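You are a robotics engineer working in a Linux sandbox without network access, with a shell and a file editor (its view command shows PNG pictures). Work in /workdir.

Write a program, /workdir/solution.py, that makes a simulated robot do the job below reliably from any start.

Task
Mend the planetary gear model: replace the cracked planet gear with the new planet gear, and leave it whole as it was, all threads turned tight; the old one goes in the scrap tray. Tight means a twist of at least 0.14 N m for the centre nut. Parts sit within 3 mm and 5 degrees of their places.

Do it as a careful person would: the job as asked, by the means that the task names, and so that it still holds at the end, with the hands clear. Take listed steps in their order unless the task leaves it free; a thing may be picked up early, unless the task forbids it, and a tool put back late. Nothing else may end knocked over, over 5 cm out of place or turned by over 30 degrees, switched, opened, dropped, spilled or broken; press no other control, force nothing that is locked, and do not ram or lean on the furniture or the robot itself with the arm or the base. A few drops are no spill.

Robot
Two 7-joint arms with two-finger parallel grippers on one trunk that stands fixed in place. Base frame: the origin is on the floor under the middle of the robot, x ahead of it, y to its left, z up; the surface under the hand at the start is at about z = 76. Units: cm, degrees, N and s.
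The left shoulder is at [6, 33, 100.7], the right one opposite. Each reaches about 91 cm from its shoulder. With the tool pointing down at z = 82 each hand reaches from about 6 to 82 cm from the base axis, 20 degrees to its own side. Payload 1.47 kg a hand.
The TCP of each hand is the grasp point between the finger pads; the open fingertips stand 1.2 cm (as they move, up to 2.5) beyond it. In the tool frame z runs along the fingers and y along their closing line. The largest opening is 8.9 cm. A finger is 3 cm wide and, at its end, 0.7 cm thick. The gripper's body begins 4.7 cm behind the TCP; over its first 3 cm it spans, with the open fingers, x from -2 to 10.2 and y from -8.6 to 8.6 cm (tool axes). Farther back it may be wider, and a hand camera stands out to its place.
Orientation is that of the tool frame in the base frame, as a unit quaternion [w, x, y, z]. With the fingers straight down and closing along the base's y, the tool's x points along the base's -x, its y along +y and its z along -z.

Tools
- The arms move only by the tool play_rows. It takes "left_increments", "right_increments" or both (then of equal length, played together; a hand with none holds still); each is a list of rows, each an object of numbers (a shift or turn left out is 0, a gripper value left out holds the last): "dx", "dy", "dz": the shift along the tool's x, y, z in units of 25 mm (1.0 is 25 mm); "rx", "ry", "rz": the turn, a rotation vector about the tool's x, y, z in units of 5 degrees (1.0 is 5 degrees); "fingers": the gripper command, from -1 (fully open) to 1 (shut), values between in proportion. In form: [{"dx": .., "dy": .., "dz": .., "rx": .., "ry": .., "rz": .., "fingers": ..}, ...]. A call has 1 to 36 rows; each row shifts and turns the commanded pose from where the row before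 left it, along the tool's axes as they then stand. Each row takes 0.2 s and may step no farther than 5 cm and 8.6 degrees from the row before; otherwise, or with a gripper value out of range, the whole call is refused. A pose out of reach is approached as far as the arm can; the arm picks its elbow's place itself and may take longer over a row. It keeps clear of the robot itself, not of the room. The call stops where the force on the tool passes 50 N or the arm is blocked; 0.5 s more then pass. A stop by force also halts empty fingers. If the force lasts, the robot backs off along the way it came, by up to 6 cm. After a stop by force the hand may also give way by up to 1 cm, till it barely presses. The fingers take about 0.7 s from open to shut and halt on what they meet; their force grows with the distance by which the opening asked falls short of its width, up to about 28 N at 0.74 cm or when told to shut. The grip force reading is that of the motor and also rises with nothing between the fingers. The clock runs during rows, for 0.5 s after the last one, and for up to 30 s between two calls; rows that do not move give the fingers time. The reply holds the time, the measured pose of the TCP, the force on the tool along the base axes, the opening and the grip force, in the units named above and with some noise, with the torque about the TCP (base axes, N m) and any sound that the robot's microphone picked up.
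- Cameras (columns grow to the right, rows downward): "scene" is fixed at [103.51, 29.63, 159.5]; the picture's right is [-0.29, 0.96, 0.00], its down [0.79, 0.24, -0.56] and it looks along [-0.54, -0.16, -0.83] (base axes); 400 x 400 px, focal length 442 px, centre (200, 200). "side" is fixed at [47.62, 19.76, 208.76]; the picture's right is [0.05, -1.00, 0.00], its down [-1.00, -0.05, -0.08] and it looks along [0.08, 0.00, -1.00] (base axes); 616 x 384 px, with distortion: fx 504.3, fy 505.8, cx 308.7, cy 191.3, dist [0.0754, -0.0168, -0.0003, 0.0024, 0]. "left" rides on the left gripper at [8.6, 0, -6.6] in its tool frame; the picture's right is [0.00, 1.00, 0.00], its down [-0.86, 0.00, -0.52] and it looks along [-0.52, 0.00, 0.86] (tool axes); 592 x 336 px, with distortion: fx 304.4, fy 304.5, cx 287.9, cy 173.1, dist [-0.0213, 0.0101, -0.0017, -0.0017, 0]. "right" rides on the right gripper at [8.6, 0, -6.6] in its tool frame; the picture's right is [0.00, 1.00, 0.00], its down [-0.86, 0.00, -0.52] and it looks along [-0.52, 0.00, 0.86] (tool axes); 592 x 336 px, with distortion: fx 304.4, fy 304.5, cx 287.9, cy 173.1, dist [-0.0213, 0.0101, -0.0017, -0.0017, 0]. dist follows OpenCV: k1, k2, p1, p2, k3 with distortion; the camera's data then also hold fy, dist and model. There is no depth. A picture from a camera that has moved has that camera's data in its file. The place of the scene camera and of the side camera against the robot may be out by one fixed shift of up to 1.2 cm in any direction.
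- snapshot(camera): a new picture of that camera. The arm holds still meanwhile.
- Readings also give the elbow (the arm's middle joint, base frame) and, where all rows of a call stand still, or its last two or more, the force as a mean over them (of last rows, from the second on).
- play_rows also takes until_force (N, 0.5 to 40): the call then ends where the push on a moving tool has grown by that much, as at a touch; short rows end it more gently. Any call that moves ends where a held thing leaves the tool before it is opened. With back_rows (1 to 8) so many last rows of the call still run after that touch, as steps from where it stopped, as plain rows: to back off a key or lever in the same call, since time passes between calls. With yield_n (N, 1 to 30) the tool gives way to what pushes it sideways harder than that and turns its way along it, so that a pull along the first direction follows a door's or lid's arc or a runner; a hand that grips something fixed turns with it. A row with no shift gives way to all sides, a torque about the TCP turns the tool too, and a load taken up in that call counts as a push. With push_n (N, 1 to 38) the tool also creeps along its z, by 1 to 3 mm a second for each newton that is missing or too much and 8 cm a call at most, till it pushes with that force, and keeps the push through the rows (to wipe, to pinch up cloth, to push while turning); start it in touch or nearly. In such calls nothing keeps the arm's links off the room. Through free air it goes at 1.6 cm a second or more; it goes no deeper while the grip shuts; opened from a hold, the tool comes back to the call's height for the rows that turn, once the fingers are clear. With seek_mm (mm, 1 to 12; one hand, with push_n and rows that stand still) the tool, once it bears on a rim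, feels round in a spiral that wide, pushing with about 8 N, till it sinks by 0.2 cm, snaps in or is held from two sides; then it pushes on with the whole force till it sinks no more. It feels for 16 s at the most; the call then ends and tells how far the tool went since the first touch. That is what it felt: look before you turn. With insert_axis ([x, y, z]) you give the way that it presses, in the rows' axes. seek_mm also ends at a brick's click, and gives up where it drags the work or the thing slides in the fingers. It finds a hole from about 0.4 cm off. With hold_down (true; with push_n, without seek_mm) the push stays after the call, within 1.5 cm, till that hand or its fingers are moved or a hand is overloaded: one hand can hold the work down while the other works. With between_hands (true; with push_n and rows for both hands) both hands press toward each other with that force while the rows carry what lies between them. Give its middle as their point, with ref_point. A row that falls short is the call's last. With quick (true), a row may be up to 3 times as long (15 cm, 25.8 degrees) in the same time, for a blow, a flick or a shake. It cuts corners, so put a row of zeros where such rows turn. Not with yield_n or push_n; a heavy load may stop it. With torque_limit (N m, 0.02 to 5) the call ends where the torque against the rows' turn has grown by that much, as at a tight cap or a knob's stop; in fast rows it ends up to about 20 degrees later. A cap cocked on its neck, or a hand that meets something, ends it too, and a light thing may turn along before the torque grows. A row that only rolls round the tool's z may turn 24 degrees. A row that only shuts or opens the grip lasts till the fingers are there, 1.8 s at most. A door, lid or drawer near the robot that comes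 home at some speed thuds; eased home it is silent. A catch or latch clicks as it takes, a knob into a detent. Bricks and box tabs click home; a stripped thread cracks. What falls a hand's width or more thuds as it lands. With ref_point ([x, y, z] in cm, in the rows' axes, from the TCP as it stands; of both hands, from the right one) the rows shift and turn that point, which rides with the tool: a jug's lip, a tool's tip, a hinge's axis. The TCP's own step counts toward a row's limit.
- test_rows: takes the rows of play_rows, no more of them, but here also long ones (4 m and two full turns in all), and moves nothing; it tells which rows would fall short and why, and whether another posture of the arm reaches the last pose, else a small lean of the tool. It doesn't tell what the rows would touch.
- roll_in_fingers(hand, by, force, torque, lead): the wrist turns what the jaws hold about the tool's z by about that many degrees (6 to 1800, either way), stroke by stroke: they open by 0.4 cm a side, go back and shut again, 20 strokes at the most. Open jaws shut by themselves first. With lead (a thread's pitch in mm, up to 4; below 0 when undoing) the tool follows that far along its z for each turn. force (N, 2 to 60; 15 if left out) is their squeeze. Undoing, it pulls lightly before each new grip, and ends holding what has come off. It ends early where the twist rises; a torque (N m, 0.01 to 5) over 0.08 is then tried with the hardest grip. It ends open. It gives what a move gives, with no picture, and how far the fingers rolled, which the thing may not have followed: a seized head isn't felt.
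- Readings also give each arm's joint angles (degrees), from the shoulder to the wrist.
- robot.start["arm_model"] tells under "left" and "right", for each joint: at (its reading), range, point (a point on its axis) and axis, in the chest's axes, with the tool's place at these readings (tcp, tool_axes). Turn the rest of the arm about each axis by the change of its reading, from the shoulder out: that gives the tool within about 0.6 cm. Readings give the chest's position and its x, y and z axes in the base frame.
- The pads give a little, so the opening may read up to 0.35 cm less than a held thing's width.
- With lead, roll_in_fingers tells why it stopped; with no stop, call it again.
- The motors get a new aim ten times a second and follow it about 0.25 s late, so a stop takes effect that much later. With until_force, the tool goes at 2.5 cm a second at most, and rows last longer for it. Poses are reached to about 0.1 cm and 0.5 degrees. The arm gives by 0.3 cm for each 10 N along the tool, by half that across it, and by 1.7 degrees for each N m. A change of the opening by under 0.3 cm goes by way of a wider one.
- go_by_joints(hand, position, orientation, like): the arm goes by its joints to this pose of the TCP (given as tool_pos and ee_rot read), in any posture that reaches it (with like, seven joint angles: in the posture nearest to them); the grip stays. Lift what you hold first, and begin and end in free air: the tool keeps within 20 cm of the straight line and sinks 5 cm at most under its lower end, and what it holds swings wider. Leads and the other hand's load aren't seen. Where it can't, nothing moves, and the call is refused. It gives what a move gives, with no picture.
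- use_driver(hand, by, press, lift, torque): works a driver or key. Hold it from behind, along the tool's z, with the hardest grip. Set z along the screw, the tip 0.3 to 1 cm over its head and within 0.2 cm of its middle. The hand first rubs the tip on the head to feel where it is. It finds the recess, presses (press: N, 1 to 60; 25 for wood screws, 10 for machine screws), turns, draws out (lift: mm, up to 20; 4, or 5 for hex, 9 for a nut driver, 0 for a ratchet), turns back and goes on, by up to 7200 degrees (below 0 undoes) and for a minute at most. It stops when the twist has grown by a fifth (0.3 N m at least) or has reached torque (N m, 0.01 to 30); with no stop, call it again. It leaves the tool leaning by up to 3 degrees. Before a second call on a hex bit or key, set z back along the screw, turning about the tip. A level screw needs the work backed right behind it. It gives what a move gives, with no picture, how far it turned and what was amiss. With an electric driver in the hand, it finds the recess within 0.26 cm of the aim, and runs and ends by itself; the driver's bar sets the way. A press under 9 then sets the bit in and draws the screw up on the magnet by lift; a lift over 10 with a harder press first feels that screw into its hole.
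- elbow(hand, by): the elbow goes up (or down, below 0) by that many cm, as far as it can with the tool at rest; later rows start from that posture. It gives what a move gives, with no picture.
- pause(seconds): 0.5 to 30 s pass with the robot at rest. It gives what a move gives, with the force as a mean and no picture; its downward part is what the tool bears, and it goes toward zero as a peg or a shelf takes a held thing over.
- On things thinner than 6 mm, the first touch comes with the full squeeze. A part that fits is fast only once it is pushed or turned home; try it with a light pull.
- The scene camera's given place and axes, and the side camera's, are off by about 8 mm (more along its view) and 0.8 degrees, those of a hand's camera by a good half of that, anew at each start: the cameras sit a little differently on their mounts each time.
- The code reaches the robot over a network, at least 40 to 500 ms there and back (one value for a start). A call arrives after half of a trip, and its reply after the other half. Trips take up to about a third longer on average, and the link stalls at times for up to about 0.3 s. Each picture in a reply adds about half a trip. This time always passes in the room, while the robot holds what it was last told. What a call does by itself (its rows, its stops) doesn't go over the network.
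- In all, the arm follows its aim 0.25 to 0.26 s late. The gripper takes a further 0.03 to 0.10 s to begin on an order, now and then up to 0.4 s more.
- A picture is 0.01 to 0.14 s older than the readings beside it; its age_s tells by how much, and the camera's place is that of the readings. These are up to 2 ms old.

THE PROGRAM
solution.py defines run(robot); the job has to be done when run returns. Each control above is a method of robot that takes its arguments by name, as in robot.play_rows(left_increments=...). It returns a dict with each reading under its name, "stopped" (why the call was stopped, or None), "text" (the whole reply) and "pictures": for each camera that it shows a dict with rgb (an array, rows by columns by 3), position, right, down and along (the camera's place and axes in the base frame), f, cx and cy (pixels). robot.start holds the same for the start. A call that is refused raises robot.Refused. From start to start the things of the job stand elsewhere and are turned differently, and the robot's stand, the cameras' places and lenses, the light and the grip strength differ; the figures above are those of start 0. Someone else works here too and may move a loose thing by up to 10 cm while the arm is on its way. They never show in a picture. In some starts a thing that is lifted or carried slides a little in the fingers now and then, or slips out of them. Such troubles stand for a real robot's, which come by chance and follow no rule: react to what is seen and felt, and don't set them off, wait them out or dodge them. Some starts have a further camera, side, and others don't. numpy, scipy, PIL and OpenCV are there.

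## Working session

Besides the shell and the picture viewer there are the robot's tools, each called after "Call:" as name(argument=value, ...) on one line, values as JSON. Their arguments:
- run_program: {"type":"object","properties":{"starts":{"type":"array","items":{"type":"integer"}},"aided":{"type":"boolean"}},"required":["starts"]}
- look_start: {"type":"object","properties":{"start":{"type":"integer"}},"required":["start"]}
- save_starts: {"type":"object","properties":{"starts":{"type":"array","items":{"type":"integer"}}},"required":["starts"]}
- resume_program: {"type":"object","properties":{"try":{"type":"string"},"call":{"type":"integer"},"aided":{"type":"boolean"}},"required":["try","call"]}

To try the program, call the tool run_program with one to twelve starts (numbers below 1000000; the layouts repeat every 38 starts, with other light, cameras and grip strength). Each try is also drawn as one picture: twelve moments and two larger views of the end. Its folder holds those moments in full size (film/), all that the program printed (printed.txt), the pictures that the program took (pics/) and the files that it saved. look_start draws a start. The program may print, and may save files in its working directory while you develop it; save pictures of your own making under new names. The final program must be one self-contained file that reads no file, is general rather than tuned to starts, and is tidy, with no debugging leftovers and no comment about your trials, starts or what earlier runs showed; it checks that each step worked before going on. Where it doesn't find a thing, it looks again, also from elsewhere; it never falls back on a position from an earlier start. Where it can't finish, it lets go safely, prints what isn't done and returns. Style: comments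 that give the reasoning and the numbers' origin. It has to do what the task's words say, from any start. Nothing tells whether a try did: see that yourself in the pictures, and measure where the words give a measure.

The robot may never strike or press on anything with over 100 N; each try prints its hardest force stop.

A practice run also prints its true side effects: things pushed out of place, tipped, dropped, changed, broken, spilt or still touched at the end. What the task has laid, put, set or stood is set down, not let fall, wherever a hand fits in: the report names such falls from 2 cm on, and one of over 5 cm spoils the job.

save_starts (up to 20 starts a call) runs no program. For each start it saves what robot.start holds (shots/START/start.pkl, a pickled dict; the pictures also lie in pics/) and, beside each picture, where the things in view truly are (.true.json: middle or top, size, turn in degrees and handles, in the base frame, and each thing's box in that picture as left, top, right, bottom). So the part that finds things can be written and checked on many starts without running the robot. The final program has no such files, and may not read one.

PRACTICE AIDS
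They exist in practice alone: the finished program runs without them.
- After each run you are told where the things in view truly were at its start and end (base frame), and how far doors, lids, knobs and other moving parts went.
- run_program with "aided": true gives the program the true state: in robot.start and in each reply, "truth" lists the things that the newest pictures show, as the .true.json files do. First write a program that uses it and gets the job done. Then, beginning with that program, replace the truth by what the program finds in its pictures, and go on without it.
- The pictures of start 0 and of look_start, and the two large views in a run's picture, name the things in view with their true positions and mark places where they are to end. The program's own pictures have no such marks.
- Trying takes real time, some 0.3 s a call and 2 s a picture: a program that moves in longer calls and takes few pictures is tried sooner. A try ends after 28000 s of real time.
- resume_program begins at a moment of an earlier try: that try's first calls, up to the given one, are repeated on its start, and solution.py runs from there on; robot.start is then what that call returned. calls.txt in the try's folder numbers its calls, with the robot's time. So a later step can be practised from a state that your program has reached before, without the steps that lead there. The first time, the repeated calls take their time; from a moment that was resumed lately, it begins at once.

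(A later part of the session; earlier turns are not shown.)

Call:
run_program(starts=[2,3,5,7,8,9,11,30])

```text
start 2: the program ran to its end; ended at 115 s after 38 calls; force stops 0; side effects: none; picture: runs/023_start2/film.png
truly, at the start (base frame, cm): planet carrier middle [61.8, 26.0, 80.3], turned -90.0 degrees; sun gear middle [61.8, 26.0, 81.3], turned -90.0 degrees; planet gear middle [70.6, 10.5, 77.2], turned -146.0 degrees; planet gear middle [64.7, 27.7, 80.0], turned -42.0 degrees; planet gear middle [58.9, 27.7, 80.1], turned 174.0 degrees; three-armed spider middle [61.8, 25.1, 81.7], turned -90.0 degrees; sun crank middle [63.8, 24.8, 84.2], turned -30.0 degrees; crank collar middle [61.8, 26.0, 84.3], turned -90.0 degrees; centre nut middle [61.8, 26.0, 85.6], turned -90.0 degrees; cracked planet gear middle [61.8, 22.6, 80.0], turned 102.0 degrees; scrap tray top [77.4, 38.7, 76.4], turned -83.0 degrees; dust cloth middle [51.2, -20.2, 76.1]; planetary gear board middle [61.0, 26.0, 81.0], turned -90.0 degrees
truly, at the end (base frame, cm): planet carrier middle [61.8, 26.0, 80.3], turned -90.0 degrees; sun gear middle [61.8, 26.0, 81.3], turned -90.0 degrees; planet gear middle [70.6, 10.5, 77.2], turned -146.0 degrees; planet gear middle [64.7, 27.7, 80.0], turned -42.0 degrees; planet gear middle [58.9, 27.7, 80.1], turned 174.0 degrees; three-armed spider middle [61.8, 25.1, 81.7], turned -90.0 degrees; sun crank middle [63.8, 24.8, 84.2], turned -30.0 degrees; centre nut middle [61.8, 26.0, 85.6], turned -90.0 degrees; cracked planet gear middle [61.8, 22.6, 80.0], turned 102.0 degrees; scrap tray top [77.4, 38.7, 76.4], turned -83.0 degrees; dust cloth middle [51.2, -20.2, 76.1]
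Not done: the gear model is nowhere to be seen.

start 3: the program ran to its end; ended at 1537 s after 746 calls; force stops 0; side effects: none; picture: runs/023_start3/film.png
truly, at the start (base frame, cm): planet carrier middle [66.8, 21.0, 80.3], turned -90.0 degrees; sun gear middle [66.8, 21.0, 81.3], turned -90.0 degrees; planet gear middle [75.8, -3.7, 77.2], turned -51.0 degrees; planet gear middle [69.7, 22.7, 80.0], turned -42.0 degrees; planet gear middle [63.9, 22.7, 80.1], turned 174.0 degrees; three-armed spider middle [66.8, 20.1, 81.7], turned -90.0 degrees; sun crank middle [68.8, 19.8, 84.2], turned -30.0 degrees; crank collar middle [66.8, 21.0, 84.3], turned -90.0 degrees; centre nut middle [66.8, 21.0, 85.6], turned -90.0 degrees; cracked planet gear middle [66.8, 17.6, 80.0], turned 102.0 degrees; scrap tray top [74.0, 44.5, 76.4], turned -64.0 degrees; dust cloth middle [56.2, -25.2, 76.1]; planetary gear board middle [66.0, 21.0, 81.0], turned -90.0 degrees
truly, at the end (base frame, cm): planet carrier middle [66.7, 20.8, 80.3], turned -91.0 degrees; sun gear middle [66.7, 20.8, 81.3], turned -91.0 degrees; planet gear middle [66.6, 17.4, 80.0], turned -161.0 degrees; planet gear middle [69.6, 22.4, 80.0], turned -42.0 degrees; planet gear middle [63.8, 22.5, 80.1], turned 174.0 degrees; three-armed spider middle [66.7, 19.9, 81.7], turned -91.0 degrees; sun crank middle [68.7, 19.5, 84.2], turned -31.0 degrees; crank collar middle [66.7, 20.8, 84.3], turned -83.0 degrees; centre nut middle [66.7, 20.8, 85.6], turned 90.0 degrees; cracked planet gear middle [74.1, 44.5, 77.5], turned 104.0 degrees; scrap tray top [74.0, 44.5, 76.4], turned -64.0 degrees; planetary gear board middle [65.9, 20.8, 81.0], turned -90.0 degrees; scrap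 tray middle [74.0, 44.5, 77.5], turned -64.0 degrees; dust cloth middle [56.2, -25.2, 76.1]
truly, parts that move: cam crank turns from 0 (shut) to 360 (open) degrees: -0 at the start, -0 to -0 on the way, -0 at the end
putting the new planet gear on: the new planet gear needs another grip; trying again
putting the sun crank on: the sun crank does not go on; trying again
screwing the nut on: the centre nut has slid in the fingers; trying again
The gear model is mended.

start 5: the program ran to its end; ended at 1057 s after 648 calls; force stops 0; side effects: none; picture: runs/023_start5/film.png
truly, at the start (base frame, cm): planet carrier middle [66.8, 16.0, 80.3], turned -90.0 degrees; sun gear middle [66.8, 16.0, 81.3], turned -90.0 degrees; planet gear middle [63.1, -9.5, 77.2], turned -61.0 degrees; planet gear middle [69.7, 17.7, 80.0], turned -42.0 degrees; planet gear middle [63.9, 17.7, 80.1], turned 174.0 degrees; three-armed spider middle [66.8, 15.1, 81.7], turned -90.0 degrees; sun crank middle [68.8, 14.8, 84.2], turned -30.0 degrees; crank collar middle [66.8, 16.0, 84.3], turned -90.0 degrees; centre nut middle [66.8, 16.0, 85.6], turned -90.0 degrees; cracked planet gear middle [66.8, 12.6, 80.0], turned 102.0 degrees; scrap tray top [73.0, 36.3, 76.4], turned -70.0 degrees; planetary gear board middle [66.0, 16.0, 81.0], turned -90.0 degrees
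truly, at the end (base frame, cm): planet carrier middle [66.6, 15.9, 80.3], turned -90.0 degrees; sun gear middle [66.6, 15.9, 81.3], turned -90.0 degrees; planet gear middle [66.6, 12.5, 80.0], turned -138.0 degrees; planet gear middle [69.5, 17.6, 80.0], turned -42.0 degrees; planet gear middle [63.6, 17.6, 80.1], turned 174.0 degrees; three-armed spider middle [66.6, 15.1, 81.7], turned -90.0 degrees; sun crank middle [68.6, 14.7, 84.2], turned -30.0 degrees; crank collar middle [66.6, 15.9, 84.3], turned -88.0 degrees; centre nut middle [66.6, 15.9, 85.6], turned -81.0 degrees; cracked planet gear middle [73.0, 36.5, 77.5], turned 113.0 degrees; scrap tray top [73.0, 36.3, 76.4], turned -70.0 degrees; planetary gear board middle [65.8, 15.9, 81.0], turned -90.0 degrees; scrap tray middle [73.0, 36.3, 77.5], turned -70.0 degrees; dust cloth middle [56.2, -30.2, 76.1]
scrapping the cracked gear: the scrap tray is not where it was; trying again
scrapping the cracked gear: the scrap tray is not where it was; trying again
The gear model is mended.

start 7: the program ran to its end; ended at 1066 s after 638 calls; force stops 0; side effects: none; picture: runs/023_start7/film.png
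truly, at the start (base frame, cm): planet carrier middle [61.8, 16.0, 80.3], turned -90.0 degrees; sun gear middle [61.8, 16.0, 81.3], turned -90.0 degrees; planet gear middle [60.4, 0.3, 77.2], turned -144.0 degrees; planet gear middle [64.7, 17.7, 80.0], turned -42.0 degrees; planet gear middle [58.9, 17.7, 80.1], turned 174.0 degrees; three-armed spider middle [61.8, 15.2, 81.7], turned -90.0 degrees; sun crank middle [63.8, 14.8, 84.2], turned -30.0 degrees; crank collar middle [61.8, 16.0, 84.3], turned -90.0 degrees; centre nut middle [61.8, 16.0, 85.6], turned -90.0 degrees; cracked planet gear middle [61.8, 12.6, 80.0], turned 102.0 degrees; scrap tray top [69.7, 38.8, 76.4], turned -75.0 degrees; planetary gear board middle [61.0, 16.0, 81.0], turned -90.0 degrees; scrap tray middle [69.7, 38.8, 77.5], turned -75.0 degrees; dust cloth middle [51.2, -30.1, 76.1]
truly, at the end (base frame, cm): planet carrier middle [61.8, 16.1, 80.3], turned -90.0 degrees; sun gear middle [61.8, 16.1, 81.3], turned -90.0 degrees; planet gear middle [61.8, 12.8, 80.1], turned 151.0 degrees; planet gear middle [64.8, 17.8, 80.0], turned -41.0 degrees; planet gear middle [58.9, 17.8, 80.1], turned 175.0 degrees; three-armed spider middle [61.9, 15.3, 81.7], turned -90.0 degrees; sun crank middle [63.9, 14.9, 84.2], turned -30.0 degrees; crank collar middle [61.8, 16.1, 84.3], turned -88.0 degrees; centre nut middle [61.8, 16.1, 85.6], turned -155.0 degrees; cracked planet gear middle [69.5, 38.8, 77.5], turned 104.0 degrees; scrap tray top [69.7, 38.8, 76.4], turned -75.0 degrees; planetary gear board middle [61.0, 16.1, 81.0], turned -90.0 degrees; scrap tray middle [69.7, 38.8, 77.5], turned -75.0 degrees; dust cloth middle [51.2, -30.1, 76.1]
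putting the new planet gear on: the fingers missed the new planet gear; trying again
The gear model is mended.

start 8: the program ran to its end; ended at 1015 s after 602 calls; force stops 0; side effects: none; picture: runs/023_start8/film.png
truly, at the start (base frame, cm): planet carrier middle [61.8, 16.0, 80.3], turned -90.0 degrees; sun gear middle [61.8, 16.0, 81.3], turned -90.0 degrees; planet gear middle [61.3, -1.6, 77.2], turned 6.0 degrees; planet gear middle [64.7, 17.7, 80.0], turned -42.0 degrees; planet gear middle [58.9, 17.7, 80.1], turned 174.0 degrees; three-armed spider middle [61.8, 15.1, 81.7], turned -90.0 degrees; sun crank middle [63.8, 14.8, 84.2], turned -30.0 degrees; crank collar middle [61.8, 16.0, 84.3], turned -90.0 degrees; centre nut middle [61.8, 16.0, 85.6], turned -90.0 degrees; cracked planet gear middle [61.8, 12.6, 80.0], turned 102.0 degrees; scrap tray top [73.7, 36.9, 76.4], turned -78.0 degrees; dust cloth middle [51.2, -30.2, 76.1]
truly, at the end (base frame, cm): planet carrier middle [61.8, 16.1, 80.3], turned -90.0 degrees; sun gear middle [61.8, 16.1, 81.3], turned -91.0 degrees; planet gear middle [61.8, 12.7, 80.0], turned -65.0 degrees; planet gear middle [64.8, 17.8, 80.0], turned -41.0 degrees; planet gear middle [58.9, 17.8, 80.1], turned 175.0 degrees; three-armed spider middle [61.8, 15.3, 81.7], turned -90.0 degrees; sun crank middle [63.9, 14.9, 84.2], turned -31.0 degrees; crank collar middle [61.8, 16.1, 84.3], turned -97.0 degrees; centre nut middle [61.8, 16.1, 85.6], turned -145.0 degrees; cracked planet gear middle [74.0, 37.2, 77.5], turned 104.0 degrees; scrap tray top [73.7, 36.9, 76.4], turned -78.0 degrees; planetary gear board middle [61.0, 16.1, 81.0], turned -90.0 degrees; scrap tray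 middle [73.7, 36.9, 77.5], turned -78.0 degrees; dust cloth middle [51.2, -30.2, 76.1]
truly, parts that move: cam crank turns from 0 (shut) to 360 (open) degrees: -0 at the start, -0 to -0 on the way, -0 at the end
The gear model is mended.

start 9: the program ran to its end; ended at 1021 s after 619 calls; force stops 0; side effects: none; picture: runs/023_start9/film.png
truly, at the start (base frame, cm): planet carrier middle [66.8, 16.0, 80.3], turned -90.0 degrees; sun gear middle [66.8, 16.0, 81.3], turned -90.0 degrees; planet gear middle [60.3, -9.9, 77.2], turned -10.0 degrees; planet gear middle [69.7, 17.7, 80.0], turned -42.0 degrees; planet gear middle [63.9, 17.7, 80.1], turned 174.0 degrees; three-armed spider middle [66.8, 15.1, 81.7], turned -90.0 degrees; sun crank middle [68.8, 14.8, 84.2], turned -30.0 degrees; crank collar middle [66.8, 16.0, 84.3], turned -90.0 degrees; centre nut middle [66.8, 16.0, 85.6], turned -90.0 degrees; cracked planet gear middle [66.8, 12.6, 80.0], turned 102.0 degrees; scrap tray top [65.6, 35.6, 76.4], turned -67.0 degrees; scrap tray middle [65.6, 35.6, 77.5], turned -67.0 degrees; planetary gear board middle [66.0, 16.0, 81.0], turned -90.0 degrees; dust cloth middle [56.2, -30.2, 76.1]
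truly, at the end (base frame, cm): planet carrier middle [66.8, 16.1, 80.3], turned -89.0 degrees; sun gear middle [66.8, 16.1, 81.3], turned -89.0 degrees; planet gear middle [66.8, 12.7, 80.0], turned -66.0 degrees; planet gear middle [69.7, 17.8, 80.0], turned -41.0 degrees; planet gear middle [63.8, 17.7, 80.1], turned 174.0 degrees; three-armed spider middle [66.8, 15.2, 81.7], turned -89.0 degrees; sun crank middle [68.9, 14.9, 84.2], turned -29.0 degrees; crank collar middle [66.8, 16.1, 84.3], turned -85.0 degrees; centre nut middle [66.8, 16.1, 85.6], turned -146.0 degrees; cracked planet gear middle [65.7, 35.5, 77.5], turned 104.0 degrees; scrap tray top [65.6, 35.6, 76.4], turned -67.0 degrees; planetary gear board middle [66.0, 16.1, 81.0], turned -90.0 degrees; scrap tray middle [65.6, 35.6, 77.5], turned -67.0 degrees; dust cloth middle [56.2, -30.2, 76.1]
The gear model is mended.

start 11: the program ran to its end; ended at 1012 s after 616 calls; force stops 0; side effects: none; picture: runs/023_start11/film.png
truly, at the start (base frame, cm): planet carrier middle [56.8, 16.0, 80.3], turned -90.0 degrees; sun gear middle [56.8, 16.0, 81.3], turned -90.0 degrees; planet gear middle [59.6, 0.2, 77.2], turned 79.0 degrees; planet gear middle [59.7, 17.7, 80.0], turned -42.0 degrees; planet gear middle [53.9, 17.7, 80.1], turned 174.0 degrees; three-armed spider middle [56.8, 15.1, 81.7], turned -90.0 degrees; sun crank middle [58.8, 14.8, 84.2], turned -30.0 degrees; crank collar middle [56.8, 16.0, 84.3], turned -90.0 degrees; centre nut middle [56.8, 16.0, 85.6], turned -90.0 degrees; cracked planet gear middle [56.8, 12.6, 80.0], turned 102.0 degrees; scrap tray top [63.4, 37.3, 76.4], turned -72.0 degrees; dust cloth middle [46.2, -30.2,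 76.1]; planetary gear board middle [56.0, 16.0, 81.0], turned -90.0 degrees
truly, at the end (base frame, cm): planet carrier middle [56.7, 16.1, 80.3], turned -89.0 degrees; sun gear middle [56.7, 16.1, 81.3], turned -89.0 degrees; planet gear middle [56.8, 12.7, 80.0], turned -65.0 degrees; planet gear middle [59.6, 17.8, 80.0], turned -42.0 degrees; planet gear middle [53.7, 17.7, 80.1], turned 175.0 degrees; three-armed spider middle [56.7, 15.2, 81.7], turned -89.0 degrees; sun crank middle [58.8, 14.9, 84.2], turned -29.0 degrees; crank collar middle [56.7, 16.0, 84.3], turned -88.0 degrees; centre nut middle [56.7, 16.1, 85.6], turned -146.0 degrees; cracked planet gear middle [63.4, 37.3, 77.5], turned 103.0 degrees; scrap tray top [63.4, 37.3, 76.4], turned -72.0 degrees; planetary gear board middle [55.9, 16.0, 81.0], turned -89.0 degrees; scrap tray middle [63.4, 37.3, 77.5], turned -72.0 degrees; dust cloth middle [46.2, -30.2, 76.1]
truly, parts that move: cam crank turns from 0 (shut) to 360 (open) degrees: -0 at the start, -0 to -0 on the way, -0 at the end
putting the new planet gear on: the new planet gear has slid in the fingers; trying again
The gear model is mended.

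start 30: the program ran to its end; ended at 1084 s after 678 calls; force stops 0; side effects: none; picture: runs/023_start30/film.png
truly, at the start (base frame, cm): planet carrier middle [66.8, 21.0, 80.3], turned -90.0 degrees; sun gear middle [66.8, 21.0, 81.3], turned -90.0 degrees; planet gear middle [72.0, 1.3, 77.2], turned -149.0 degrees; planet gear middle [69.7, 22.7, 80.0], turned -42.0 degrees; planet gear middle [63.9, 22.7, 80.1], turned 174.0 degrees; three-armed spider middle [66.8, 20.1, 81.7], turned -90.0 degrees; sun crank middle [68.8, 19.8, 84.2], turned -30.0 degrees; crank collar middle [66.8, 21.0, 84.3], turned -90.0 degrees; centre nut middle [66.8, 21.0, 85.6], turned -90.0 degrees; cracked planet gear middle [66.8, 17.6, 80.0], turned 102.0 degrees; scrap tray top [78.7, 38.9, 76.4], turned -92.0 degrees; dust cloth middle [56.2, -25.2, 76.1]; planetary gear board middle [66.0, 21.0, 81.0], turned -90.0 degrees
truly, at the end (base frame, cm): planet carrier middle [66.4, 21.2, 80.3], turned -88.0 degrees; sun gear middle [66.4, 21.2, 81.3], turned -88.0 degrees; planet gear middle [66.5, 17.9, 80.0], turned 127.0 degrees; planet gear middle [69.3, 23.0, 80.0], turned -42.0 degrees; planet gear middle [63.4, 22.8, 80.1], turned 175.0 degrees; three-armed spider middle [66.4, 20.4, 81.7], turned -88.0 degrees; sun crank middle [68.5, 20.1, 84.2], turned -28.0 degrees; crank collar middle [66.4, 21.2, 84.3], turned -80.0 degrees; centre nut middle [66.4, 21.2, 85.6], turned -83.0 degrees; cracked planet gear middle [77.1, 38.8, 77.5], turned -163.0 degrees; scrap tray top [78.7, 38.9, 76.4], turned -92.0 degrees; planetary gear board middle [65.6, 21.2, 81.0], turned -89.0 degrees; scrap tray middle [78.7, 38.9, 77.5], turned -92.0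 degrees; dust cloth middle [56.2, -25.2, 76.1]
truly, parts that move: cam crank turns from 0 (shut) to 360 (open) degrees: -0 at the start, -0 to -0 on the way, -0 at the end; cam follower slides from -40 (shut) to 12 (open) mm: -0.6 at the start, -0.6 to -0.6 on the way, -0.6 at the end
taking the crank collar off: the model has been moved; trying again
putting the new planet gear on: the new planet gear needs another grip; trying again
screwing the nut on: the centre nut has slid in the fingers; trying again
The gear model is mended.
```

```bash
cd /workdir && head -60 runs/023_start2/log.txt | cut -c1-150; ls runs/023_start2 runs/023_start2/pics | head -70
```

```text
  look 1 t 11.3 [ 61.9  15.  109.1] yaw 162 lean [ -8. -24.] w 8.9
   sighting gear model [60.9 26.5 76. ] 0.56
  look 2 t 15.8 [60.8 26.4 91. ] yaw 162 lean [0. 0.] w 8.9
   confirm gear model [61.66 26.35 76.05] -1.2 tilt 0.0 share 0.44 colour 0.8
  look 3 t 29.5 [ 61.9  41.9 109. ] yaw 189 lean [  4. -25.] w 8.9
   sighting gear model [61.  25.3 76. ] 0.43
  look 4 t 34.0 [61.  25.2 91. ] yaw 189 lean [0. 0.] w 8.9
   confirm gear model [61.66 26.12 76.  ] -1.2 tilt 0.0 share 0.32 colour 0.76
  look 5 t 49.2 [ 62.  -12.1 109.1] yaw 141 lean [-16. -19.] w 8.9
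  look 6 t 54.8 [ 43.8  15.  109. ] yaw 155 lean [-11. -23.] w 8.9
   sighting gear model [61.4 26.5 76. ] 0.58
  look 7 t 59.7 [61.5 26.4 91. ] yaw 155 lean [0. 0.] w 8.9
   confirm gear model [61.6  26.6  76.05] 175.4 tilt 0.0 share 0.45 colour 0.82
  look 8 t 74.2 [ 75.8  15.5 109. ] yaw 166 lean [ -6. -24.] w 8.9
   sighting gear model [61.3 26.4 76. ] 0.37
   sighting gear model [65.7 37.  76. ] 0.25
  look 9 t 80.7 [ 43.9  42.  108.9] yaw 193 lean [  6. -24.] w 8.9
   sighting gear model [61.4 25.3 76. ] 0.4
  look 10 t 88.0 [ 43.9 -12.2 109.1] yaw 130 lean [-19. -16.] w 8.9
  look 11 t 95.6 [ 75.9  42.1 108.9] yaw 187 lean [  3. -25.] w 8.9
   sighting gear model [61.4 25.7 76. ] 0.49
  look 12 t 100.4 [61.4 25.7 91. ] yaw 187 lean [0. 0.] w 8.9
   confirm gear model [61.63 26.1  76.06] -1.0 tilt 0.0 share 0.3 colour 0.77
  look 13 t 114.8 [ 65.6  -7.5 109.1] yaw 146 lean [-14. -21.] w 8.9
END t 114.8 cpu 54 pictures 13
runs/023_start2:
calls.txt
film
film.png
log.txt
o002_1_gear_model.jpg
o004_2_gear_model.jpg
o007_3_gear_model.jpg
o012_4_gear_model.jpg
pics
printed.txt
solution.py
views.pkl

runs/023_start2/pics:
000_left.json
000_left.png
000_right.json
000_right.png
000_scene.json
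000_scene.png
000_side.json
000_side.png
007_left.json
007_left.png
010_left.json
010_left.png
014_left.json
014_left.png
017_left.json
017_left.png
021_left.json
021_left.png
025_left.json
025_left.png
028_left.json
028_left.png
032_left.json
032_left.png
036_left.json
036_left.png
040_left.json
040_left.png
045_left.json
045_left.png
047_left.json
047_left.png
051_left.json
051_left.png
```

```bash
cd /workdir && cat dev/lab.py dev/util.py mont.py && python mont.py /tmp/m.png 2 0.7 - runs/023_start2/o002* runs/023_start2/o004* runs/023_start2/o007* runs/023_start2/o012*
```

```text
import sys,glob,pickle,os
sys.path.insert(0,'/workdir')
src=''.join(open(f'/workdir/dev/{f}.py').read() for f in ('head','v1_core','v2_parts','v3_find','a1_arm','a2_scene','a3_job'))
exec(compile(src,'sol','exec'))
exec(open('/workdir/dev/util.py').read())
np.set_printoptions(suppress=True,linewidth=200,precision=2)
def note(*a): pass
def dev_overlay(*a): pass
def dev_map(*a): pass
def runviews(run):
    run=glob.glob(f'/workdir/runs/{run}*')[0]
    P=sorted(glob.glob(run+'/pics/*_left.png'),key=lambda f:int(f.split('/')[-1].split('_')[0]))
    P=[p for p in P if '/000_' not in p]
    V=pickle.load(open(run+'/views.pkl','rb'))
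    def get(n):
        r=V[n-1]; pic=load(P[n-1]); v=View(pic,Body(None,*r['camera']) if 'camera' in r else camera_pose(pic),V[-1]['mount']); v.tool=Body(None,*r['tool']); v.in_hand=finger_bodies(v.tool.p,v.tool.R,r['w']); v.rec=r; v.n=n; return v
    return V,get
def tagged(run,tag):
    V,get=runviews(run)
    return [(get(r['n']),[f for f in r['fits'] if f[0]==tag]) for r in V if any(f[0]==tag for f in r['fits'])]
import json,glob,cv2,numpy as np
def load(path):
    d=json.load(open(path.replace('.png','.json')))
    d['rgb']=cv2.imread(path)[:,:,::-1].copy()
    return d
def overlay(view,fitted,hiding=(),scale=4,pad=12,crop=None):
    allp=[]
    for b in fitted:
        l,n,k=view.visible_edges(b,[o for o in fitted if o is not b]+list(hiding))
        allp.append((view.project(b.to_base(l)),k))
    P=np.vstack([p for p,_ in allp]+[np.zeros((0,2))])
    if crop is None:
        if len(P)==0: P=np.array([[0,0],view.size-1])
        x0,y0=np.maximum(P.min(0)-pad,0).astype(int); x1,y1=np.minimum(P.max(0)+pad,view.size).astype(int)
    else: x0,y0,x1,y1=crop
    scale=min(scale,900/max(x1-x0,y1-y0))
    im=view.rgb[y0:y1,x0:x1,::-1].astype(np.uint8)
    im=cv2.resize(im,None,fx=scale,fy=scale,interpolation=cv2.INTER_CUBIC)
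    for p,k in allp:
        for q,kk in zip(p,k):
            c=((q-[x0,y0]+0.5)*scale-0.5)
            cv2.circle(im,tuple(np.round(c*16).astype(int)),14,(255,0,255) if kk else (0,255,0),-1,cv2.LINE_AA,4)
    return im
def sheet(ims,path,cols=3,cell=None):
    if cell:
        ims=[cv2.resize(i,None,fx=cell/max(i.shape[:2]),fy=cell/max(i.shape[:2]),interpolation=cv2.INTER_AREA) for i in ims]
    H=max(i.shape[0] for i in ims);W=max(i.shape[1] for i in ims)
    ims=[cv2.copyMakeBorder(i,0,H-i.shape[0],0,W-i.shape[1],0) for i in ims]
    while len(ims)%cols: ims.append(np.zeros_like(ims[0]))
    cv2.imwrite(path,np.vstack([np.hstack(ims[i:i+cols]) for i in range(0,len(ims),cols)]))
CAM_R=np.array([[0,1,0],[-0.856,0,-0.517],[-0.517,0,0.856]]).T
def tool_of(pic):
    A=Rotation.from_matrix(np.array([pic['right'],pic['down'],pic['along']]).T).as_matrix()
    R=A@Rotation.from_matrix(CAM_R).as_matrix().T
    return np.array(pic['position'])-R@[8.6,0,-6.6],R
def mkview(path,w,mount=np.zeros(6)):
    pic=load(path); p,R=tool_of(pic)
    v=View(pic,mount); v.in_hand=finger_bodies(p,R,w); v.tool=Body(None,p,R); v.name=path; return v
def wall_report(name,items):
    """items: (view, body, others). per wall: outward offset and rim heights"""
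    shape=items[0][1].shape; walls=shape.walls; marks=shape.marks; shape.marks=[]
    for wi,wall in enumerate(walls):
        shape.walls=[wall]; A=[];B=[];W=[]
        for v,b,o in items:
            l,n,k=v.visible_edges(b,o)
            if len(l)==0: continue
            px=v.project(b.to_base(l)); off,con=v.nearest_edges(px,n,3)
            idx=np.linalg.norm(l[:,None,:2]-wall[0][None],axis=2).argmin(1)
            d=lambda dl:((v.project(b.to_base(l+dl*1e-2))-px)*n).sum(1)*100
            dz=d(np.array([0,0,1.]))
            A.append(np.c_[d(wall[2][idx]),dz*(abs(l[:,2]-wall[3])<1e-6),dz*(abs(l[:,2]-wall[4])<1e-6)]);B.append(off);W.append(np.clip((con-2)/12,0,1)*np.where(k,0.3,1))
        if not A: continue
        A,B,W=np.vstack(A),np.concatenate(B),np.concatenate(W); x=np.zeros(3)
        for _ in range(10):
            w=W/(1+((A@x-B)/0.6)**2); x=np.linalg.solve((A.T*w)@A+np.eye(3)*20,(A.T*w)@B)
        print(f'{name} wall{wi} n={len(B)} out {x[0]:+.3f} z0 {wall[3]}{x[1]:+.2f}({(A[:,1]!=0).sum()}) z1 {wall[4]}{x[2]:+.2f}({(A[:,2]!=0).sum()}) med|r| {np.median(abs(A@x-B)):.2f}')
    shape.walls=walls; shape.marks=marks
import sys,cv2,numpy as np
# usage: mont.py out cols scale [crop x0,y0,x1,y1 | -] files...
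out,cols,scale,crop=sys.argv[1],int(sys.argv[2]),float(sys.argv[3]),sys.argv[4]
ims=[]
for f in sys.argv[5:]:
    im=cv2.imread(f)
    if crop!='-':
        x0,y0,x1,y1=map(int,crop.split(',')); im=im[y0:y1,x0:x1]
    im=cv2.resize(im,None,fx=scale,fy=scale,interpolation=cv2.INTER_CUBIC)
    cv2.putText(im,'/'.join(f.split('/')[-3::2]),(4,14),0,0.45,(0,255,255),1)
    ims.append(im)
H=max(i.shape[0] for i in ims);W=max(i.shape[1] for i in ims)
ims=[cv2.copyMakeBorder(i,0,H-i.shape[0],0,W-i.shape[1],0) for i in ims]
while len(ims)%cols: ims.append(np.zeros_like(ims[0]))
cv2.imwrite(out,np.vstack([np.hstack(ims[i:i+cols]) for i in range(0,len(ims),cols)]))
```

View /tmp/m.png

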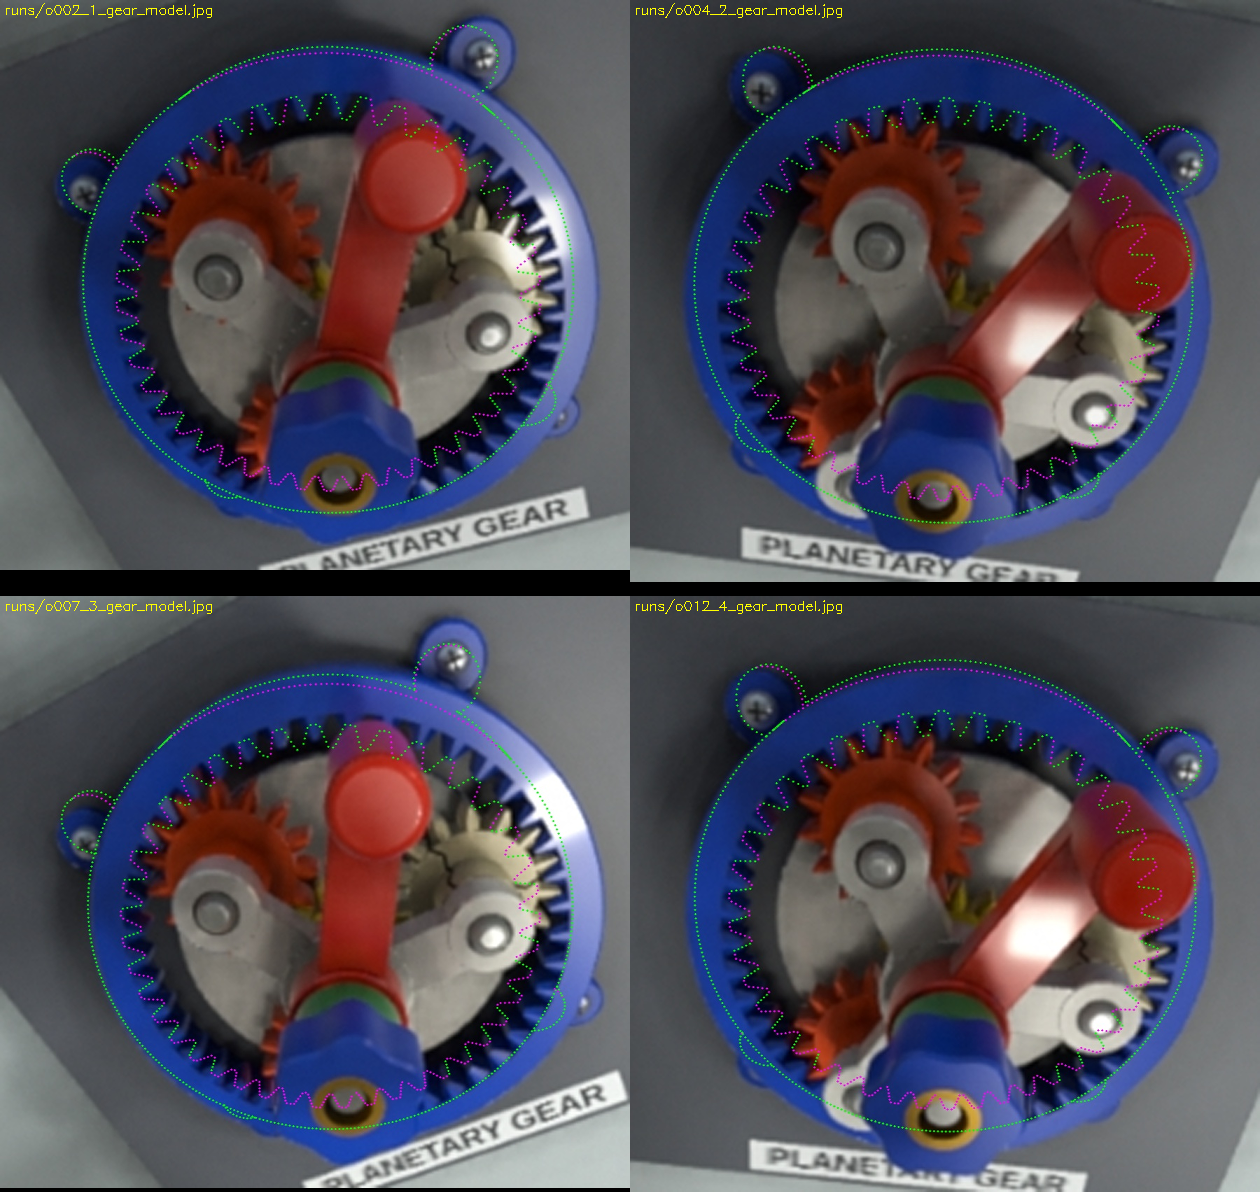

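```bash
cd /workdir && grep -h "^survey" runs/02[23]*/log.txt | cut -c1-170; for s in 3 5 7 11 30; do echo "#### $s"; grep -n -B7 MISHAP runs/023_start$s/log.txt | sed 's/  */ /g; s/\[ /[/g; s/ \]/]/g' | cut -c1-150; done
```

```text
survey [-0.17 -0.28 -0.22  0.08  0.   -0.22] [ 61.81  15.97  76.04 -89.57  -0.05  -0.22  60.05  58.86] [0.84 0.94 0.69 0.79 0.71 0.7  0.54 0.71 0.91 0.7  0.94 0.66]
survey [ 0.1   0.05  0.4  -0.11  0.26 -0.14] [ 71.81  15.96  76.   -90.04  -0.03  -0.04  60.13   2.49] [0.84 0.98 0.73 0.81 0.77 0.71 0.54 0.76 0.92 0.72 0.97 0.72]
survey [-0.45  0.23 -0.17  0.05 -0.18  0.52] [ 71.82  25.95  76.05 -89.93  -0.    -0.02  60.21  59.47] [0.85 0.92 0.79 0.84 0.74 0.74 0.49 0.79 0.91 0.72 0.96 0.75]
survey [ 0.21  0.08  0.88 -0.03  0.23  0.  ] [ 56.8   15.99  76.02 -90.01  -0.09  -0.19  59.92   2.04] [0.79 0.9  0.68 0.77 0.7  0.68 0.53 0.71 0.88 0.67 0.95 0.67]
survey [ 0.01 -0.25  0.36  0.15 -0.57  0.68] [ 66.8   20.99  76.04 -90.27  -0.03  -0.06  60.09  -0.1 ] [0.84 0.96 0.74 0.83 0.72 0.74 0.51 0.77 0.91 0.69 0.99 0.7 ]
survey [-0.1   0.09  0.13  0.14 -0.51  0.29] [ 66.8   20.97  75.98 -89.89  -0.06  -0.21  60.04   1.85] [0.82 0.89 0.67 0.75 0.61 0.67 0.55 0.69 0.88 0.66 0.93 0.68]
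survey [-0.03 -0.09  0.23 -0.13  0.37  0.25] [ 66.8   15.98  75.98 -89.9   -0.04  -0.05  60.05  -0.93] [0.83 0.97 0.72 0.82 0.73 0.71 0.53 0.76 0.9  0.69 0.99 0.7 ]
survey [-0.15  0.23  0.24 -0.27  0.33  0.27] [ 61.83  15.99  76.03 -89.95  -0.01  -0.01  60.08  -0.24] [0.84 0.98 0.72 0.84 0.76 0.7  0.49 0.79 0.91 0.72 1.   0.74]
survey [-0.15  0.24  0.32 -0.54  0.18  0.28] [ 61.82  15.98  76.02 -90.11  -0.01  -0.13  59.97   0.41] [0.8  0.87 0.66 0.76 0.72 0.67 0.56 0.72 0.9  0.69 0.95 0.66]
survey [-0.09  0.54 -0.39 -0.33  0.19  0.37] [ 66.79  15.98  76.08 -89.98  -0.05  -0.04  60.05   0.73] [0.82 0.95 0.66 0.81 0.66 0.7  0.57 0.75 0.91 0.69 0.98 0.73]
#### 3
128- confirm new planet gear [75.76 -3.67 76.04] 20.7 tilt 0.0 share 0.81 colour 1.0
129- pose cost 3
130- settled 2 [-0.02 0. 0.03]
131-grip new planet gear [75.43 -3.55 80.21] 156 [-8. -18.] w 1.87 F [-0.3 -0.2 1.1]
132- look 38 t 615.6 [75.4 -3.6 80.2] yaw 156 lean [-8. -18.] w 1.87
133- grasp [-1.09 0.02 4.04] share 0.83 tilt 0.0 off axis 
134- pose cost 4
135:MISHAP putting the new planet gear on the new planet gear needs another grip
--
211- stage sun crank 1 [0.08 0.08 2.] short 1.17 off(tool) [0.08 -0.07] F [-1. -0.2 -1.2]
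212- settled 5 [-0.08 0.05 0.01]
213- stage sun crank 1 [-0.08 0.08 -2.] short 1.18 off(tool) [-0.14 0.] F [1.5 -0.1 -0.6]
214- settled 5 [0.08 0. -0.]
215- stage sun crank 1 [-0.08 -0.08 3.] short 1.16 off(tool) [0.01 0.02] F [-0.6 0.2 0.5]
216- settled 5 [-0. -0.06 -0.03]
217- stage sun crank 1 [0.08 -0.08 -3.] short 1.27 off(tool) [0.12 0.01] F [0.4 -0.6 0.4]
218:MISHAP putting the sun crank on the sun crank does not go on
--
269-grip centre nut [53.14 29.89 78.76] 149 [-0. -0.] w 2.59 F [0.1 0.6 -0.7]
270- look 65 t 1092.5 [53.1 29.9 78.8] yaw 149 lean [-0. -0.] w 2.59
271- grasp [-0.02 0.01 2.72] share 0.6 tilt 0.0 off axis 
272- pose cost 3
273- carry 16.0 177 [4 7 7 8 9 10 12 14 14]
274- look 66 t 1101.9 [66.6 20.8 89.4] yaw 326 lean [0. 0.] w 2.59
275- slide px 1.96 share 0.41 w 2.59
276:MISHAP screwing the nut on the centre nut has slid in the fingers
#### 5
116- look 33 t 463.8 [66.6 12.5 82.6] yaw 90 lean [-0. -0.] w 1.87
117- grasp [-0.04 0. 3.7] share 0.56 tilt 0.4 off axis [-0.02 0.03 0.01]
118- pose cost 1
119- carry 24.0 1 [15 15 15 12 9 8 8 8 8]
120- look 34 t 473.5 [73. 36.2 83.8] yaw 91 lean [0. -0.] w 1.87
121- confirm scrap tray [72.96 36.19 75.98] 110.4 tilt 0.0 share 0.45 colour 0.91
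122- confirm scrap tray [75.05 28.99 75.98] 93.7 tilt 0.0 share 0.12 colour 0.55
123:MISHAP scrapping the cracked gear the scrap tray is not where it was
--
136- grasp [0.1 -0.02 3.73] share 0.61 tilt 0.0 off axis 
137- pose cost 5
138- carry 33.0 6 [8 8 8 9 9 9 9 8 8 8 8 8]
139- look 39 t 527.4 [72.7 36.2 84.] yaw 182 lean [0. -0.] w 1.87
140- confirm scrap tray [73.16 36.41 75.98] 109.7 tilt 0.0 share 0.42 colour 0.84
141- confirm scrap tray [66.65 32.99 75.98] 5.1 tilt 0.0 share 0.28 colour 0.55
142- confirm scrap tray [73.21 29.08 75.98] 71.3 tilt 0.0 share 0.14 colour 0.5
143:MISHAP scrapping the cracked gear the scrap tray is not where it was
#### 7
125-===== putting the new planet gear on t 499.7
126- look 36 t 505.7 [52.8 11.9 109.] yaw 156 lean [-10. -23.] w 8.85
127- look 37 t 510.0 [60.4 0.5 91.] yaw 156 lean [0. 0.] w 8.85
128- confirm new planet gear [60.46 0.3 76.03] 0.0 tilt 0.0 share 0.82 colour 1.0
129- pose cost 6
130- settled 1 [-0. 0.01 -0.01]
131-grip new planet gear [60.45 0.32 79.76] 150 [-0. -0.] w 0.01 F [-0.4 1. -0.8]
132:MISHAP putting the new planet gear on the fingers missed the new planet gear
#### 11
130-grip new planet gear [59.71 0.27 79.77] 157 [-0. -0.] w 1.89 F [0.2 -0.7 0.8]
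131- look 38 t 507.9 [59.7 0.3 79.8] yaw 157 lean [-0. -0.] w 1.89
132- grasp [-0.06 0.01 3.75] share 0.56 tilt 0.0 off axis 
133- pose cost 6
134- carry 13.0 72 [5 7 7 11 13]
135- look 39 t 513.9 [56.7 12.7 86.8] yaw 84 lean [0. 0.] w 1.89
136- slide px 5.61 share 0.78 w 1.89
137:MISHAP putting the new planet gear on the new planet gear has slid in the fingers
#### 30
60- confirm centre nut [51.76 20.21 75.97] 15.7 tilt 0.0 share 0.74 colour 0.82
61-===== taking the crank collar off t 314.4
62- look 18 t 321.7 [58. 22.6 109.] yaw 169 lean [-5. -25.] w 8.88
63- look 19 t 325.7 [66.8 21.1 91.1] yaw 169 lean [0. 0.] w 8.88
64- model [66.69 21.15 75.98 -89.96 -1.05 -0.09 59.65 2.03] [0.29 0.45 0.3 0.47 0.35 0.33 0.46 0.54 0.29 0.43 0.3]
65- look 20 t 328.6 [66.8 21.1 91.1] yaw 169 lean [0. 0.] w 8.88
66- confirm gear model [66.45 21.19 75.97] -88.6 tilt 0.0 share 0.67 colour 0.83
67:MISHAP taking the crank collar off the model has been moved
--
134- confirm new planet gear [72.01 1.25 75.98] 18.9 tilt 0.0 share 0.73 colour 1.0
135- pose cost 0
136- settled 5 [0.07 -0.08 0.03]
137-grip new planet gear [71.99 1.22 79.91] 154 [-3. -5.] w 1.91 F [0.2 0.8 0.9]
138- look 41 t 522.6 [72. 1.2 79.9] yaw 154 lean [-3. -5.] w 1.91
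139- grasp [-0.41 0.01 3.91] share 0.57 tilt 0.0 off axis 
140- pose cost 3
141:MISHAP putting the new planet gear on the new planet gear needs another grip
--
240-grip centre nut [51.78 20.22 78.75] 196 [0. -0.] w 2.6 F [0.3 0.6 0.3]
241- look 64 t 775.8 [51.8 20.2 78.8] yaw 196 lean [0. -0.] w 2.6
242- grasp [-0.06 -0. 2.78] share 0.56 tilt 0.0 off axis 
243- pose cost 57
244- carry 15.0 76 [5 7 8 11 14 14]
245- look 65 t 781.5 [66.2 21.2 89.5] yaw 272 lean [-0. 0.] w 2.6
246- slide px 2.68 share 0.73 w 2.6
247:MISHAP screwing the nut on the centre nut has slid in the fingers
```

```bash
cd /workdir && sed -n '176,246p' runs/023_start3/log.txt | grep -v settled | sed 's/  */ /g; s/\[ /[/g; s/ \]/]/g' | cut -c1-170; echo; sed -n '14,60p' runs/023_start30/log.txt | sed 's/  */ /g; s/\[ /[/g; s/ \]/]/g' | cut -c1-150
```

```text
 stage spider 1 [0 0 0] short 0.13 off(tool) [-0. 0.06] F [-0.5 -0.3 -1.4]
 look 48 t 763.4 [66.7 20.7 91.1] yaw 178 lean [0. 0.] w 7.23
 model [66.72 20.76 76.04 -90.38 -2.44 4.23 56.75 0.1] [0.74 0.86 0.72 0.87 0.62 0.77 0.79 0.75]
 confirm spider [66.72 20.74 81.2] -93.0 tilt 0.5 share 0.95 colour 0.99
===== putting the sun crank on t 763.4
 look 49 t 771.2 [49.7 19.9 109.] yaw 164 lean [-7. -24.] w 8.87
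 look 50 t 776.2 [50.1 14.2 91.] yaw 164 lean [0. 0.] w 8.87
 confirm sun crank [50.09 14.19 76.04] -30.5 tilt 0.0 share 0.68 colour 1.0
 pose cost 7
grip sun crank [50.13 14.18 78.71] 150 [-0. -0.] w 2.42 F [-0.4 0.1 0.3]
 look 51 t 797.2 [50.1 14.2 78.7] yaw 150 lean [-0. -0.] w 2.42
 grasp [-0.01 0.02 2.67] share 0.64 tilt 0.0 off axis 
 pose cost 3
 carry 18.0 3 [4 6 7 8 11 14 14]
 look 52 t 805.2 [66.8 20.8 89.4] yaw 147 lean [0. -0.] w 2.42
 slide px 0.76 share 0.75 w 2.42
 model [66.73 20.75 76.04 -90.45 -2.34 4.28 56.75 0.1] [0.8 0.94 0.76 0.82 0. 0.82 0. 0.77 0.76]
 pose cost 0
 stage sun crank 0 [0 0 0] short 0.07 off(tool) [-0.01 0.04] F [0.7 0.3 -0.1]
 stage sun crank 1 [0 0 0] short 1.15 off(tool) [0.03 -0.04] F [0.8 0.2 -0.7]
 stage sun crank 1 [0 0 0] short 1.15 off(tool) [0.06 -0.04] F [0.6 0.2 -1.3]
 stage sun crank 1 [0.06 0. 1.] short 1.14 off(tool) [0.04 -0.01] F [-0.7 -0.7 -0.1]
 stage sun crank 1 [0. 0.06 -1.] short 1.13 off(tool) [0.02 0.] F [0. 0.2 0.2]
 stage sun crank 1 [-0.06 0. 2.] short 1.15 off(tool) [0.01 -0.] F [0.5 -0.5 -0.9]
 stage sun crank 1 [-0. -0.06 -2.] short 1.14 off(tool) [0.11 0.04] F [-0.4 0.4 0.6]
 stage sun crank 1 [0.08 0.08 2.] short 1.17 off(tool) [0.08 -0.07] F [-1. -0.2 -1.2]
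 stage sun crank 1 [-0.08 0.08 -2.] short 1.18 off(tool) [-0.14 0.] F [1.5 -0.1 -0.6]
 stage sun crank 1 [-0.08 -0.08 3.] short 1.16 off(tool) [0.01 0.02] F [-0.6 0.2 0.5]
 stage sun crank 1 [0.08 -0.08 -3.] short 1.27 off(tool) [0.12 0.01] F [0.4 -0.6 0.4]
MISHAP putting the sun crank on the sun crank does not go on
 pose cost 0
 carry 18.0 3 [14 14 11 9 8 7 4]
 touch 0.03
 look 53 t 957.0 [55.8 30.2 109.] yaw 177 lean [-1. -25.] w 8.85
 look 54 t 962.4 [62.7 38.6 91.] yaw 177 lean [0. 0.] w 8.85
 confirm sun crank [62.74 38.61 76.04] -33.9 tilt 0.0 share 0.73 colour 0.98
 pose cost 40
grip sun crank [62.74 38.61 78.74] 146 [-0. -0.] w 2.46 F [-0.4 -1.1 -0.2]
 look 55 t 977.8 [62.7 38.6 78.7] yaw 146 lean [-0. -0.] w 2.46
 grasp [0.03 0.03 2.7] share 0.65 tilt 0.0 off axis 
 pose cost 0
 carry 18.0 0 [4 7 7 8 10 14 14]
 look 56 t 985.9 [66.7 20.6 89.3] yaw 146 lean [0. -0.] w 2.46
 slide px 0.92 share 0.66 w 2.46
 model [66.62 20.83 76.04 -90.34 -0.96 1.3 56.75 0.1] [0.84 0.96 0.81 0.83 0. 0.72 0. 0.8 0.79]
 pose cost 0
 stage sun crank 0 [0 0 0] short 0.06 off(tool) [-0.01 0.07] F [-0.3 -0.5 0.5]
 stage sun crank 1 [0 0 0] short 0.18 off(tool) [0.02 -0.] F [-2.2 1.6 -3.1]
 look 57 t 1022.4 [66.6 20.7 91.2] yaw 149 lean [0. 0.] w 3.76
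 model [66.62 20.82 76.04 -90.32 -0.85 1.25 59.87 0.1] [0.8 0.99 0.7 0.79 0.93 0.73 0.83 0.77 0.9]
 confirm sun crank [66.63 20.82 82.6] -31.0 tilt 1.3 share 0.87 colour 0.98
===== putting the crank collar on t 1022.4
 look 58 t 1030.6 [50.5 22.1 108.9] yaw 166 lean [-6. -24.] w 8.89
 look 59 t 1035.7 [52. 19.2 91.] yaw 166 lean [0. 0.] w 8.89
 confirm crank collar [51.9 19.18 76.04] 7.5 tilt 0.0 share 0.88 colour 0.96

 look 8 t 90.6 [65.6 25.1 91.] yaw 169 lean [-20. 4.] w 8.87
survey [-0.1 0.09 0.13 0.14 -0.51 0.29] [66.8 20.97 75.98 -89.89 -0.06 -0.21 60.04 1.85] [0.82 0.89 0.67 0.75 0.61 0.67 0.55 0.69 0.88 0.66 0.93 0.68]
orange [0.21 0.65 0.94]
 look 9 t 112.9 [62. 15. 109.2] yaw 162 lean [-8. -24.] w 8.87
 sighting scrap tray [78.6 38.8 76.] 0.73
 look 10 t 118.0 [78.9 38.9 91.1] yaw 185 lean [1. -8.] w 8.87
 confirm scrap tray [78.69 38.97 75.98] 87.9 tilt 0.0 share 0.86 colour 0.88
 look 11 t 123.0 [61.9 15. 109.1] yaw 162 lean [-8. -24.] w 8.87
 sighting new planet gear [72. 1.2 76.] 0.61
 look 12 t 126.5 [72.4 1.3 91.4] yaw 154 lean [-3. -7.] w 8.87
 confirm new planet gear [72.02 1.28 75.98] 18.9 tilt 0.0 share 0.7 colour 1.0
 look 13 t 130.9 [75.9 22.2 109.2] yaw 171 lean [-4. -25.] w 8.87
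===== taking the centre nut off t 130.9
 look 14 t 135.6 [58. 22.9 109.2] yaw 169 lean [-5. -25.] w 8.87
 look 15 t 139.2 [66.7 20.8 91.3] yaw 169 lean [0. 0.] w 8.87
 model [66.78 21.02 75.98 -89.85 -0.1 -0.04 59.01 2.02] [0.7 0.84 0.7 0.84 0.4 0.7 0.47 0.86 0.77 0.52 1. 0.71]
 confirm centre nut [66.78 21.02 84.92] -87.7 tilt 0.2 share 0.73 colour 0.8
 pose cost 23
 settled 5 [0.07 -0.01 0.01]
grip centre nut [66.85 21.01 87.63] 32 [-0. 0.] w 2.66 F [0.9 0.7 0.3]
 turned 32 72 w 2.66 F [-2.8 2.1 6.] M -0.06 dp [0.03 0. 0.03]
 turned 72 329 w 2.6 F [0.2 0.4 6.9] M -0.01 dp [0.03 -0.05 0.11]
 settled 5 [-0.01 0.04 0.]
 turned 29 329 w 2.59 F [0.1 0.4 5.6] M -0.05 dp [-0.01 -0.04 0.1]
 settled 5 [-0.02 0.08 -0.]
 turned 29 329 w 2.58 F [-5.9 0. 6.2] M -0.01 dp [0.07 -0.1 0.08]
 settled 5 [0. -0.02 0.02]
 turned 29 329 w 2.61 F [-2. -0.7 7.5] M -0.04 dp [0. -0.05 0.1]
 settled 5 [0.04 0.04 -0.06]
 turned 29 329 w 2.59 F [-3.8 0.3 7.7] M -0.02 dp [0.03 -0.09 0.06]
 pull False
 settled 5 [0.02 0.06 -0.05]
 turned 29 329 w 2.61 F [-0.1 2.6 4.5] M -0.02 dp [0.11 -0.07 0.07]
 pull False
 settled 5 [-0.04 0.02 -0.04]
 turned 29 329 w 2.61 F [-1.4 -0.1 6.5] M -0.04 dp [-0.05 -0.05 0.05]
 pull False
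 settled 1 [0.01 0. -0.01]
 turned 29 329 w 2.6 F [2.1 0. 4.5] M -0.04 dp [0.13 -0.1 0.04]
 pull True
 look 16 t 294.4 [66.8 21. 88.7] yaw 329 lean [0. 0.] w 2.6
 grasp [0.19 -0. 2.7] share 0.72 tilt 0.6 off axis [0.15 -0.03 -1.08]
 pose cost 12
 carry 15.0 12 [14 14 11 8 6 4]
 touch 0.04
 look 17 t 314.4 [51.8 20. 90.8] yaw 317 lean [0. 0.] w 3.94
 confirm centre nut [51.76 20.21 75.97] 15.7 tilt 0.0 share 0.74 colour 0.82
```

```bash
cd /workdir && ls runs/023_start3/o06[56]* runs/023_start30/o06[45]* runs/023_start11/o03[89]*; python mont.py /tmp/m.png 3 0.6 - runs/023_start3/o065*hand* runs/023_start30/o064*hand* runs/023_start11/o038*hand* runs/023_start3/o066*hand* runs/023_start30/o065*hand* runs/023_start11/o039*hand*; grep -h "slide px" runs/02[23]*/log.txt | awk '{printf "%s/%s ", $3,$5} NR%10==0{print ""}'
```

```text
runs/023_start11/o038_32_in_hand.jpg
runs/023_start11/o038_33_grasp_new_planet_gear.jpg
runs/023_start11/o039_34_in_hand.jpg
runs/023_start3/o065_59_in_hand.jpg
runs/023_start3/o065_60_grasp_centre_nut.jpg
runs/023_start3/o066_61_in_hand.jpg
runs/023_start30/o064_57_in_hand.jpg
runs/023_start30/o064_58_grasp_centre_nut.jpg
runs/023_start30/o065_59_in_hand.jpg
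1.65/0.64 1.29/0.71 0.41/0.82 0.78/0.79 0.91/0.66 0.95/0.7 0.54/0.79 0.59/0.79 0.33/0.79 0.24/0.89 
0.34/0.74 0.71/0.8 0.48/0.78 0.61/0.8 0.18/0.88 0.31/0.9 5.61/0.78 0.63/0.76 0.63/0.74 0.89/0.71 
0.5/0.79 0.69/0.68 0.67/0.79 0.41/0.79 0.76/0.75 0.92/0.66 0.34/0.8 1.96/0.41 0.4/0.91 1.44/0.6 
1.02/0.75 1.16/0.63 0.86/0.71 2.68/0.73 1.01/0.76 0.49/0.77 0.6/0.79 0.94/0.7 1.04/0.78 0.53/0.94 
0.32/0.82 0.63/0.82 0.3/0.82 0.55/0.87 0.71/0.88 1.25/0.75 0.62/0.81 0.58/0.73 1.21/0.73 1.09/0.75 
1.08/0.66 0.54/0.8 0.62/0.76 0.22/0.79 0.63/0.87 
```

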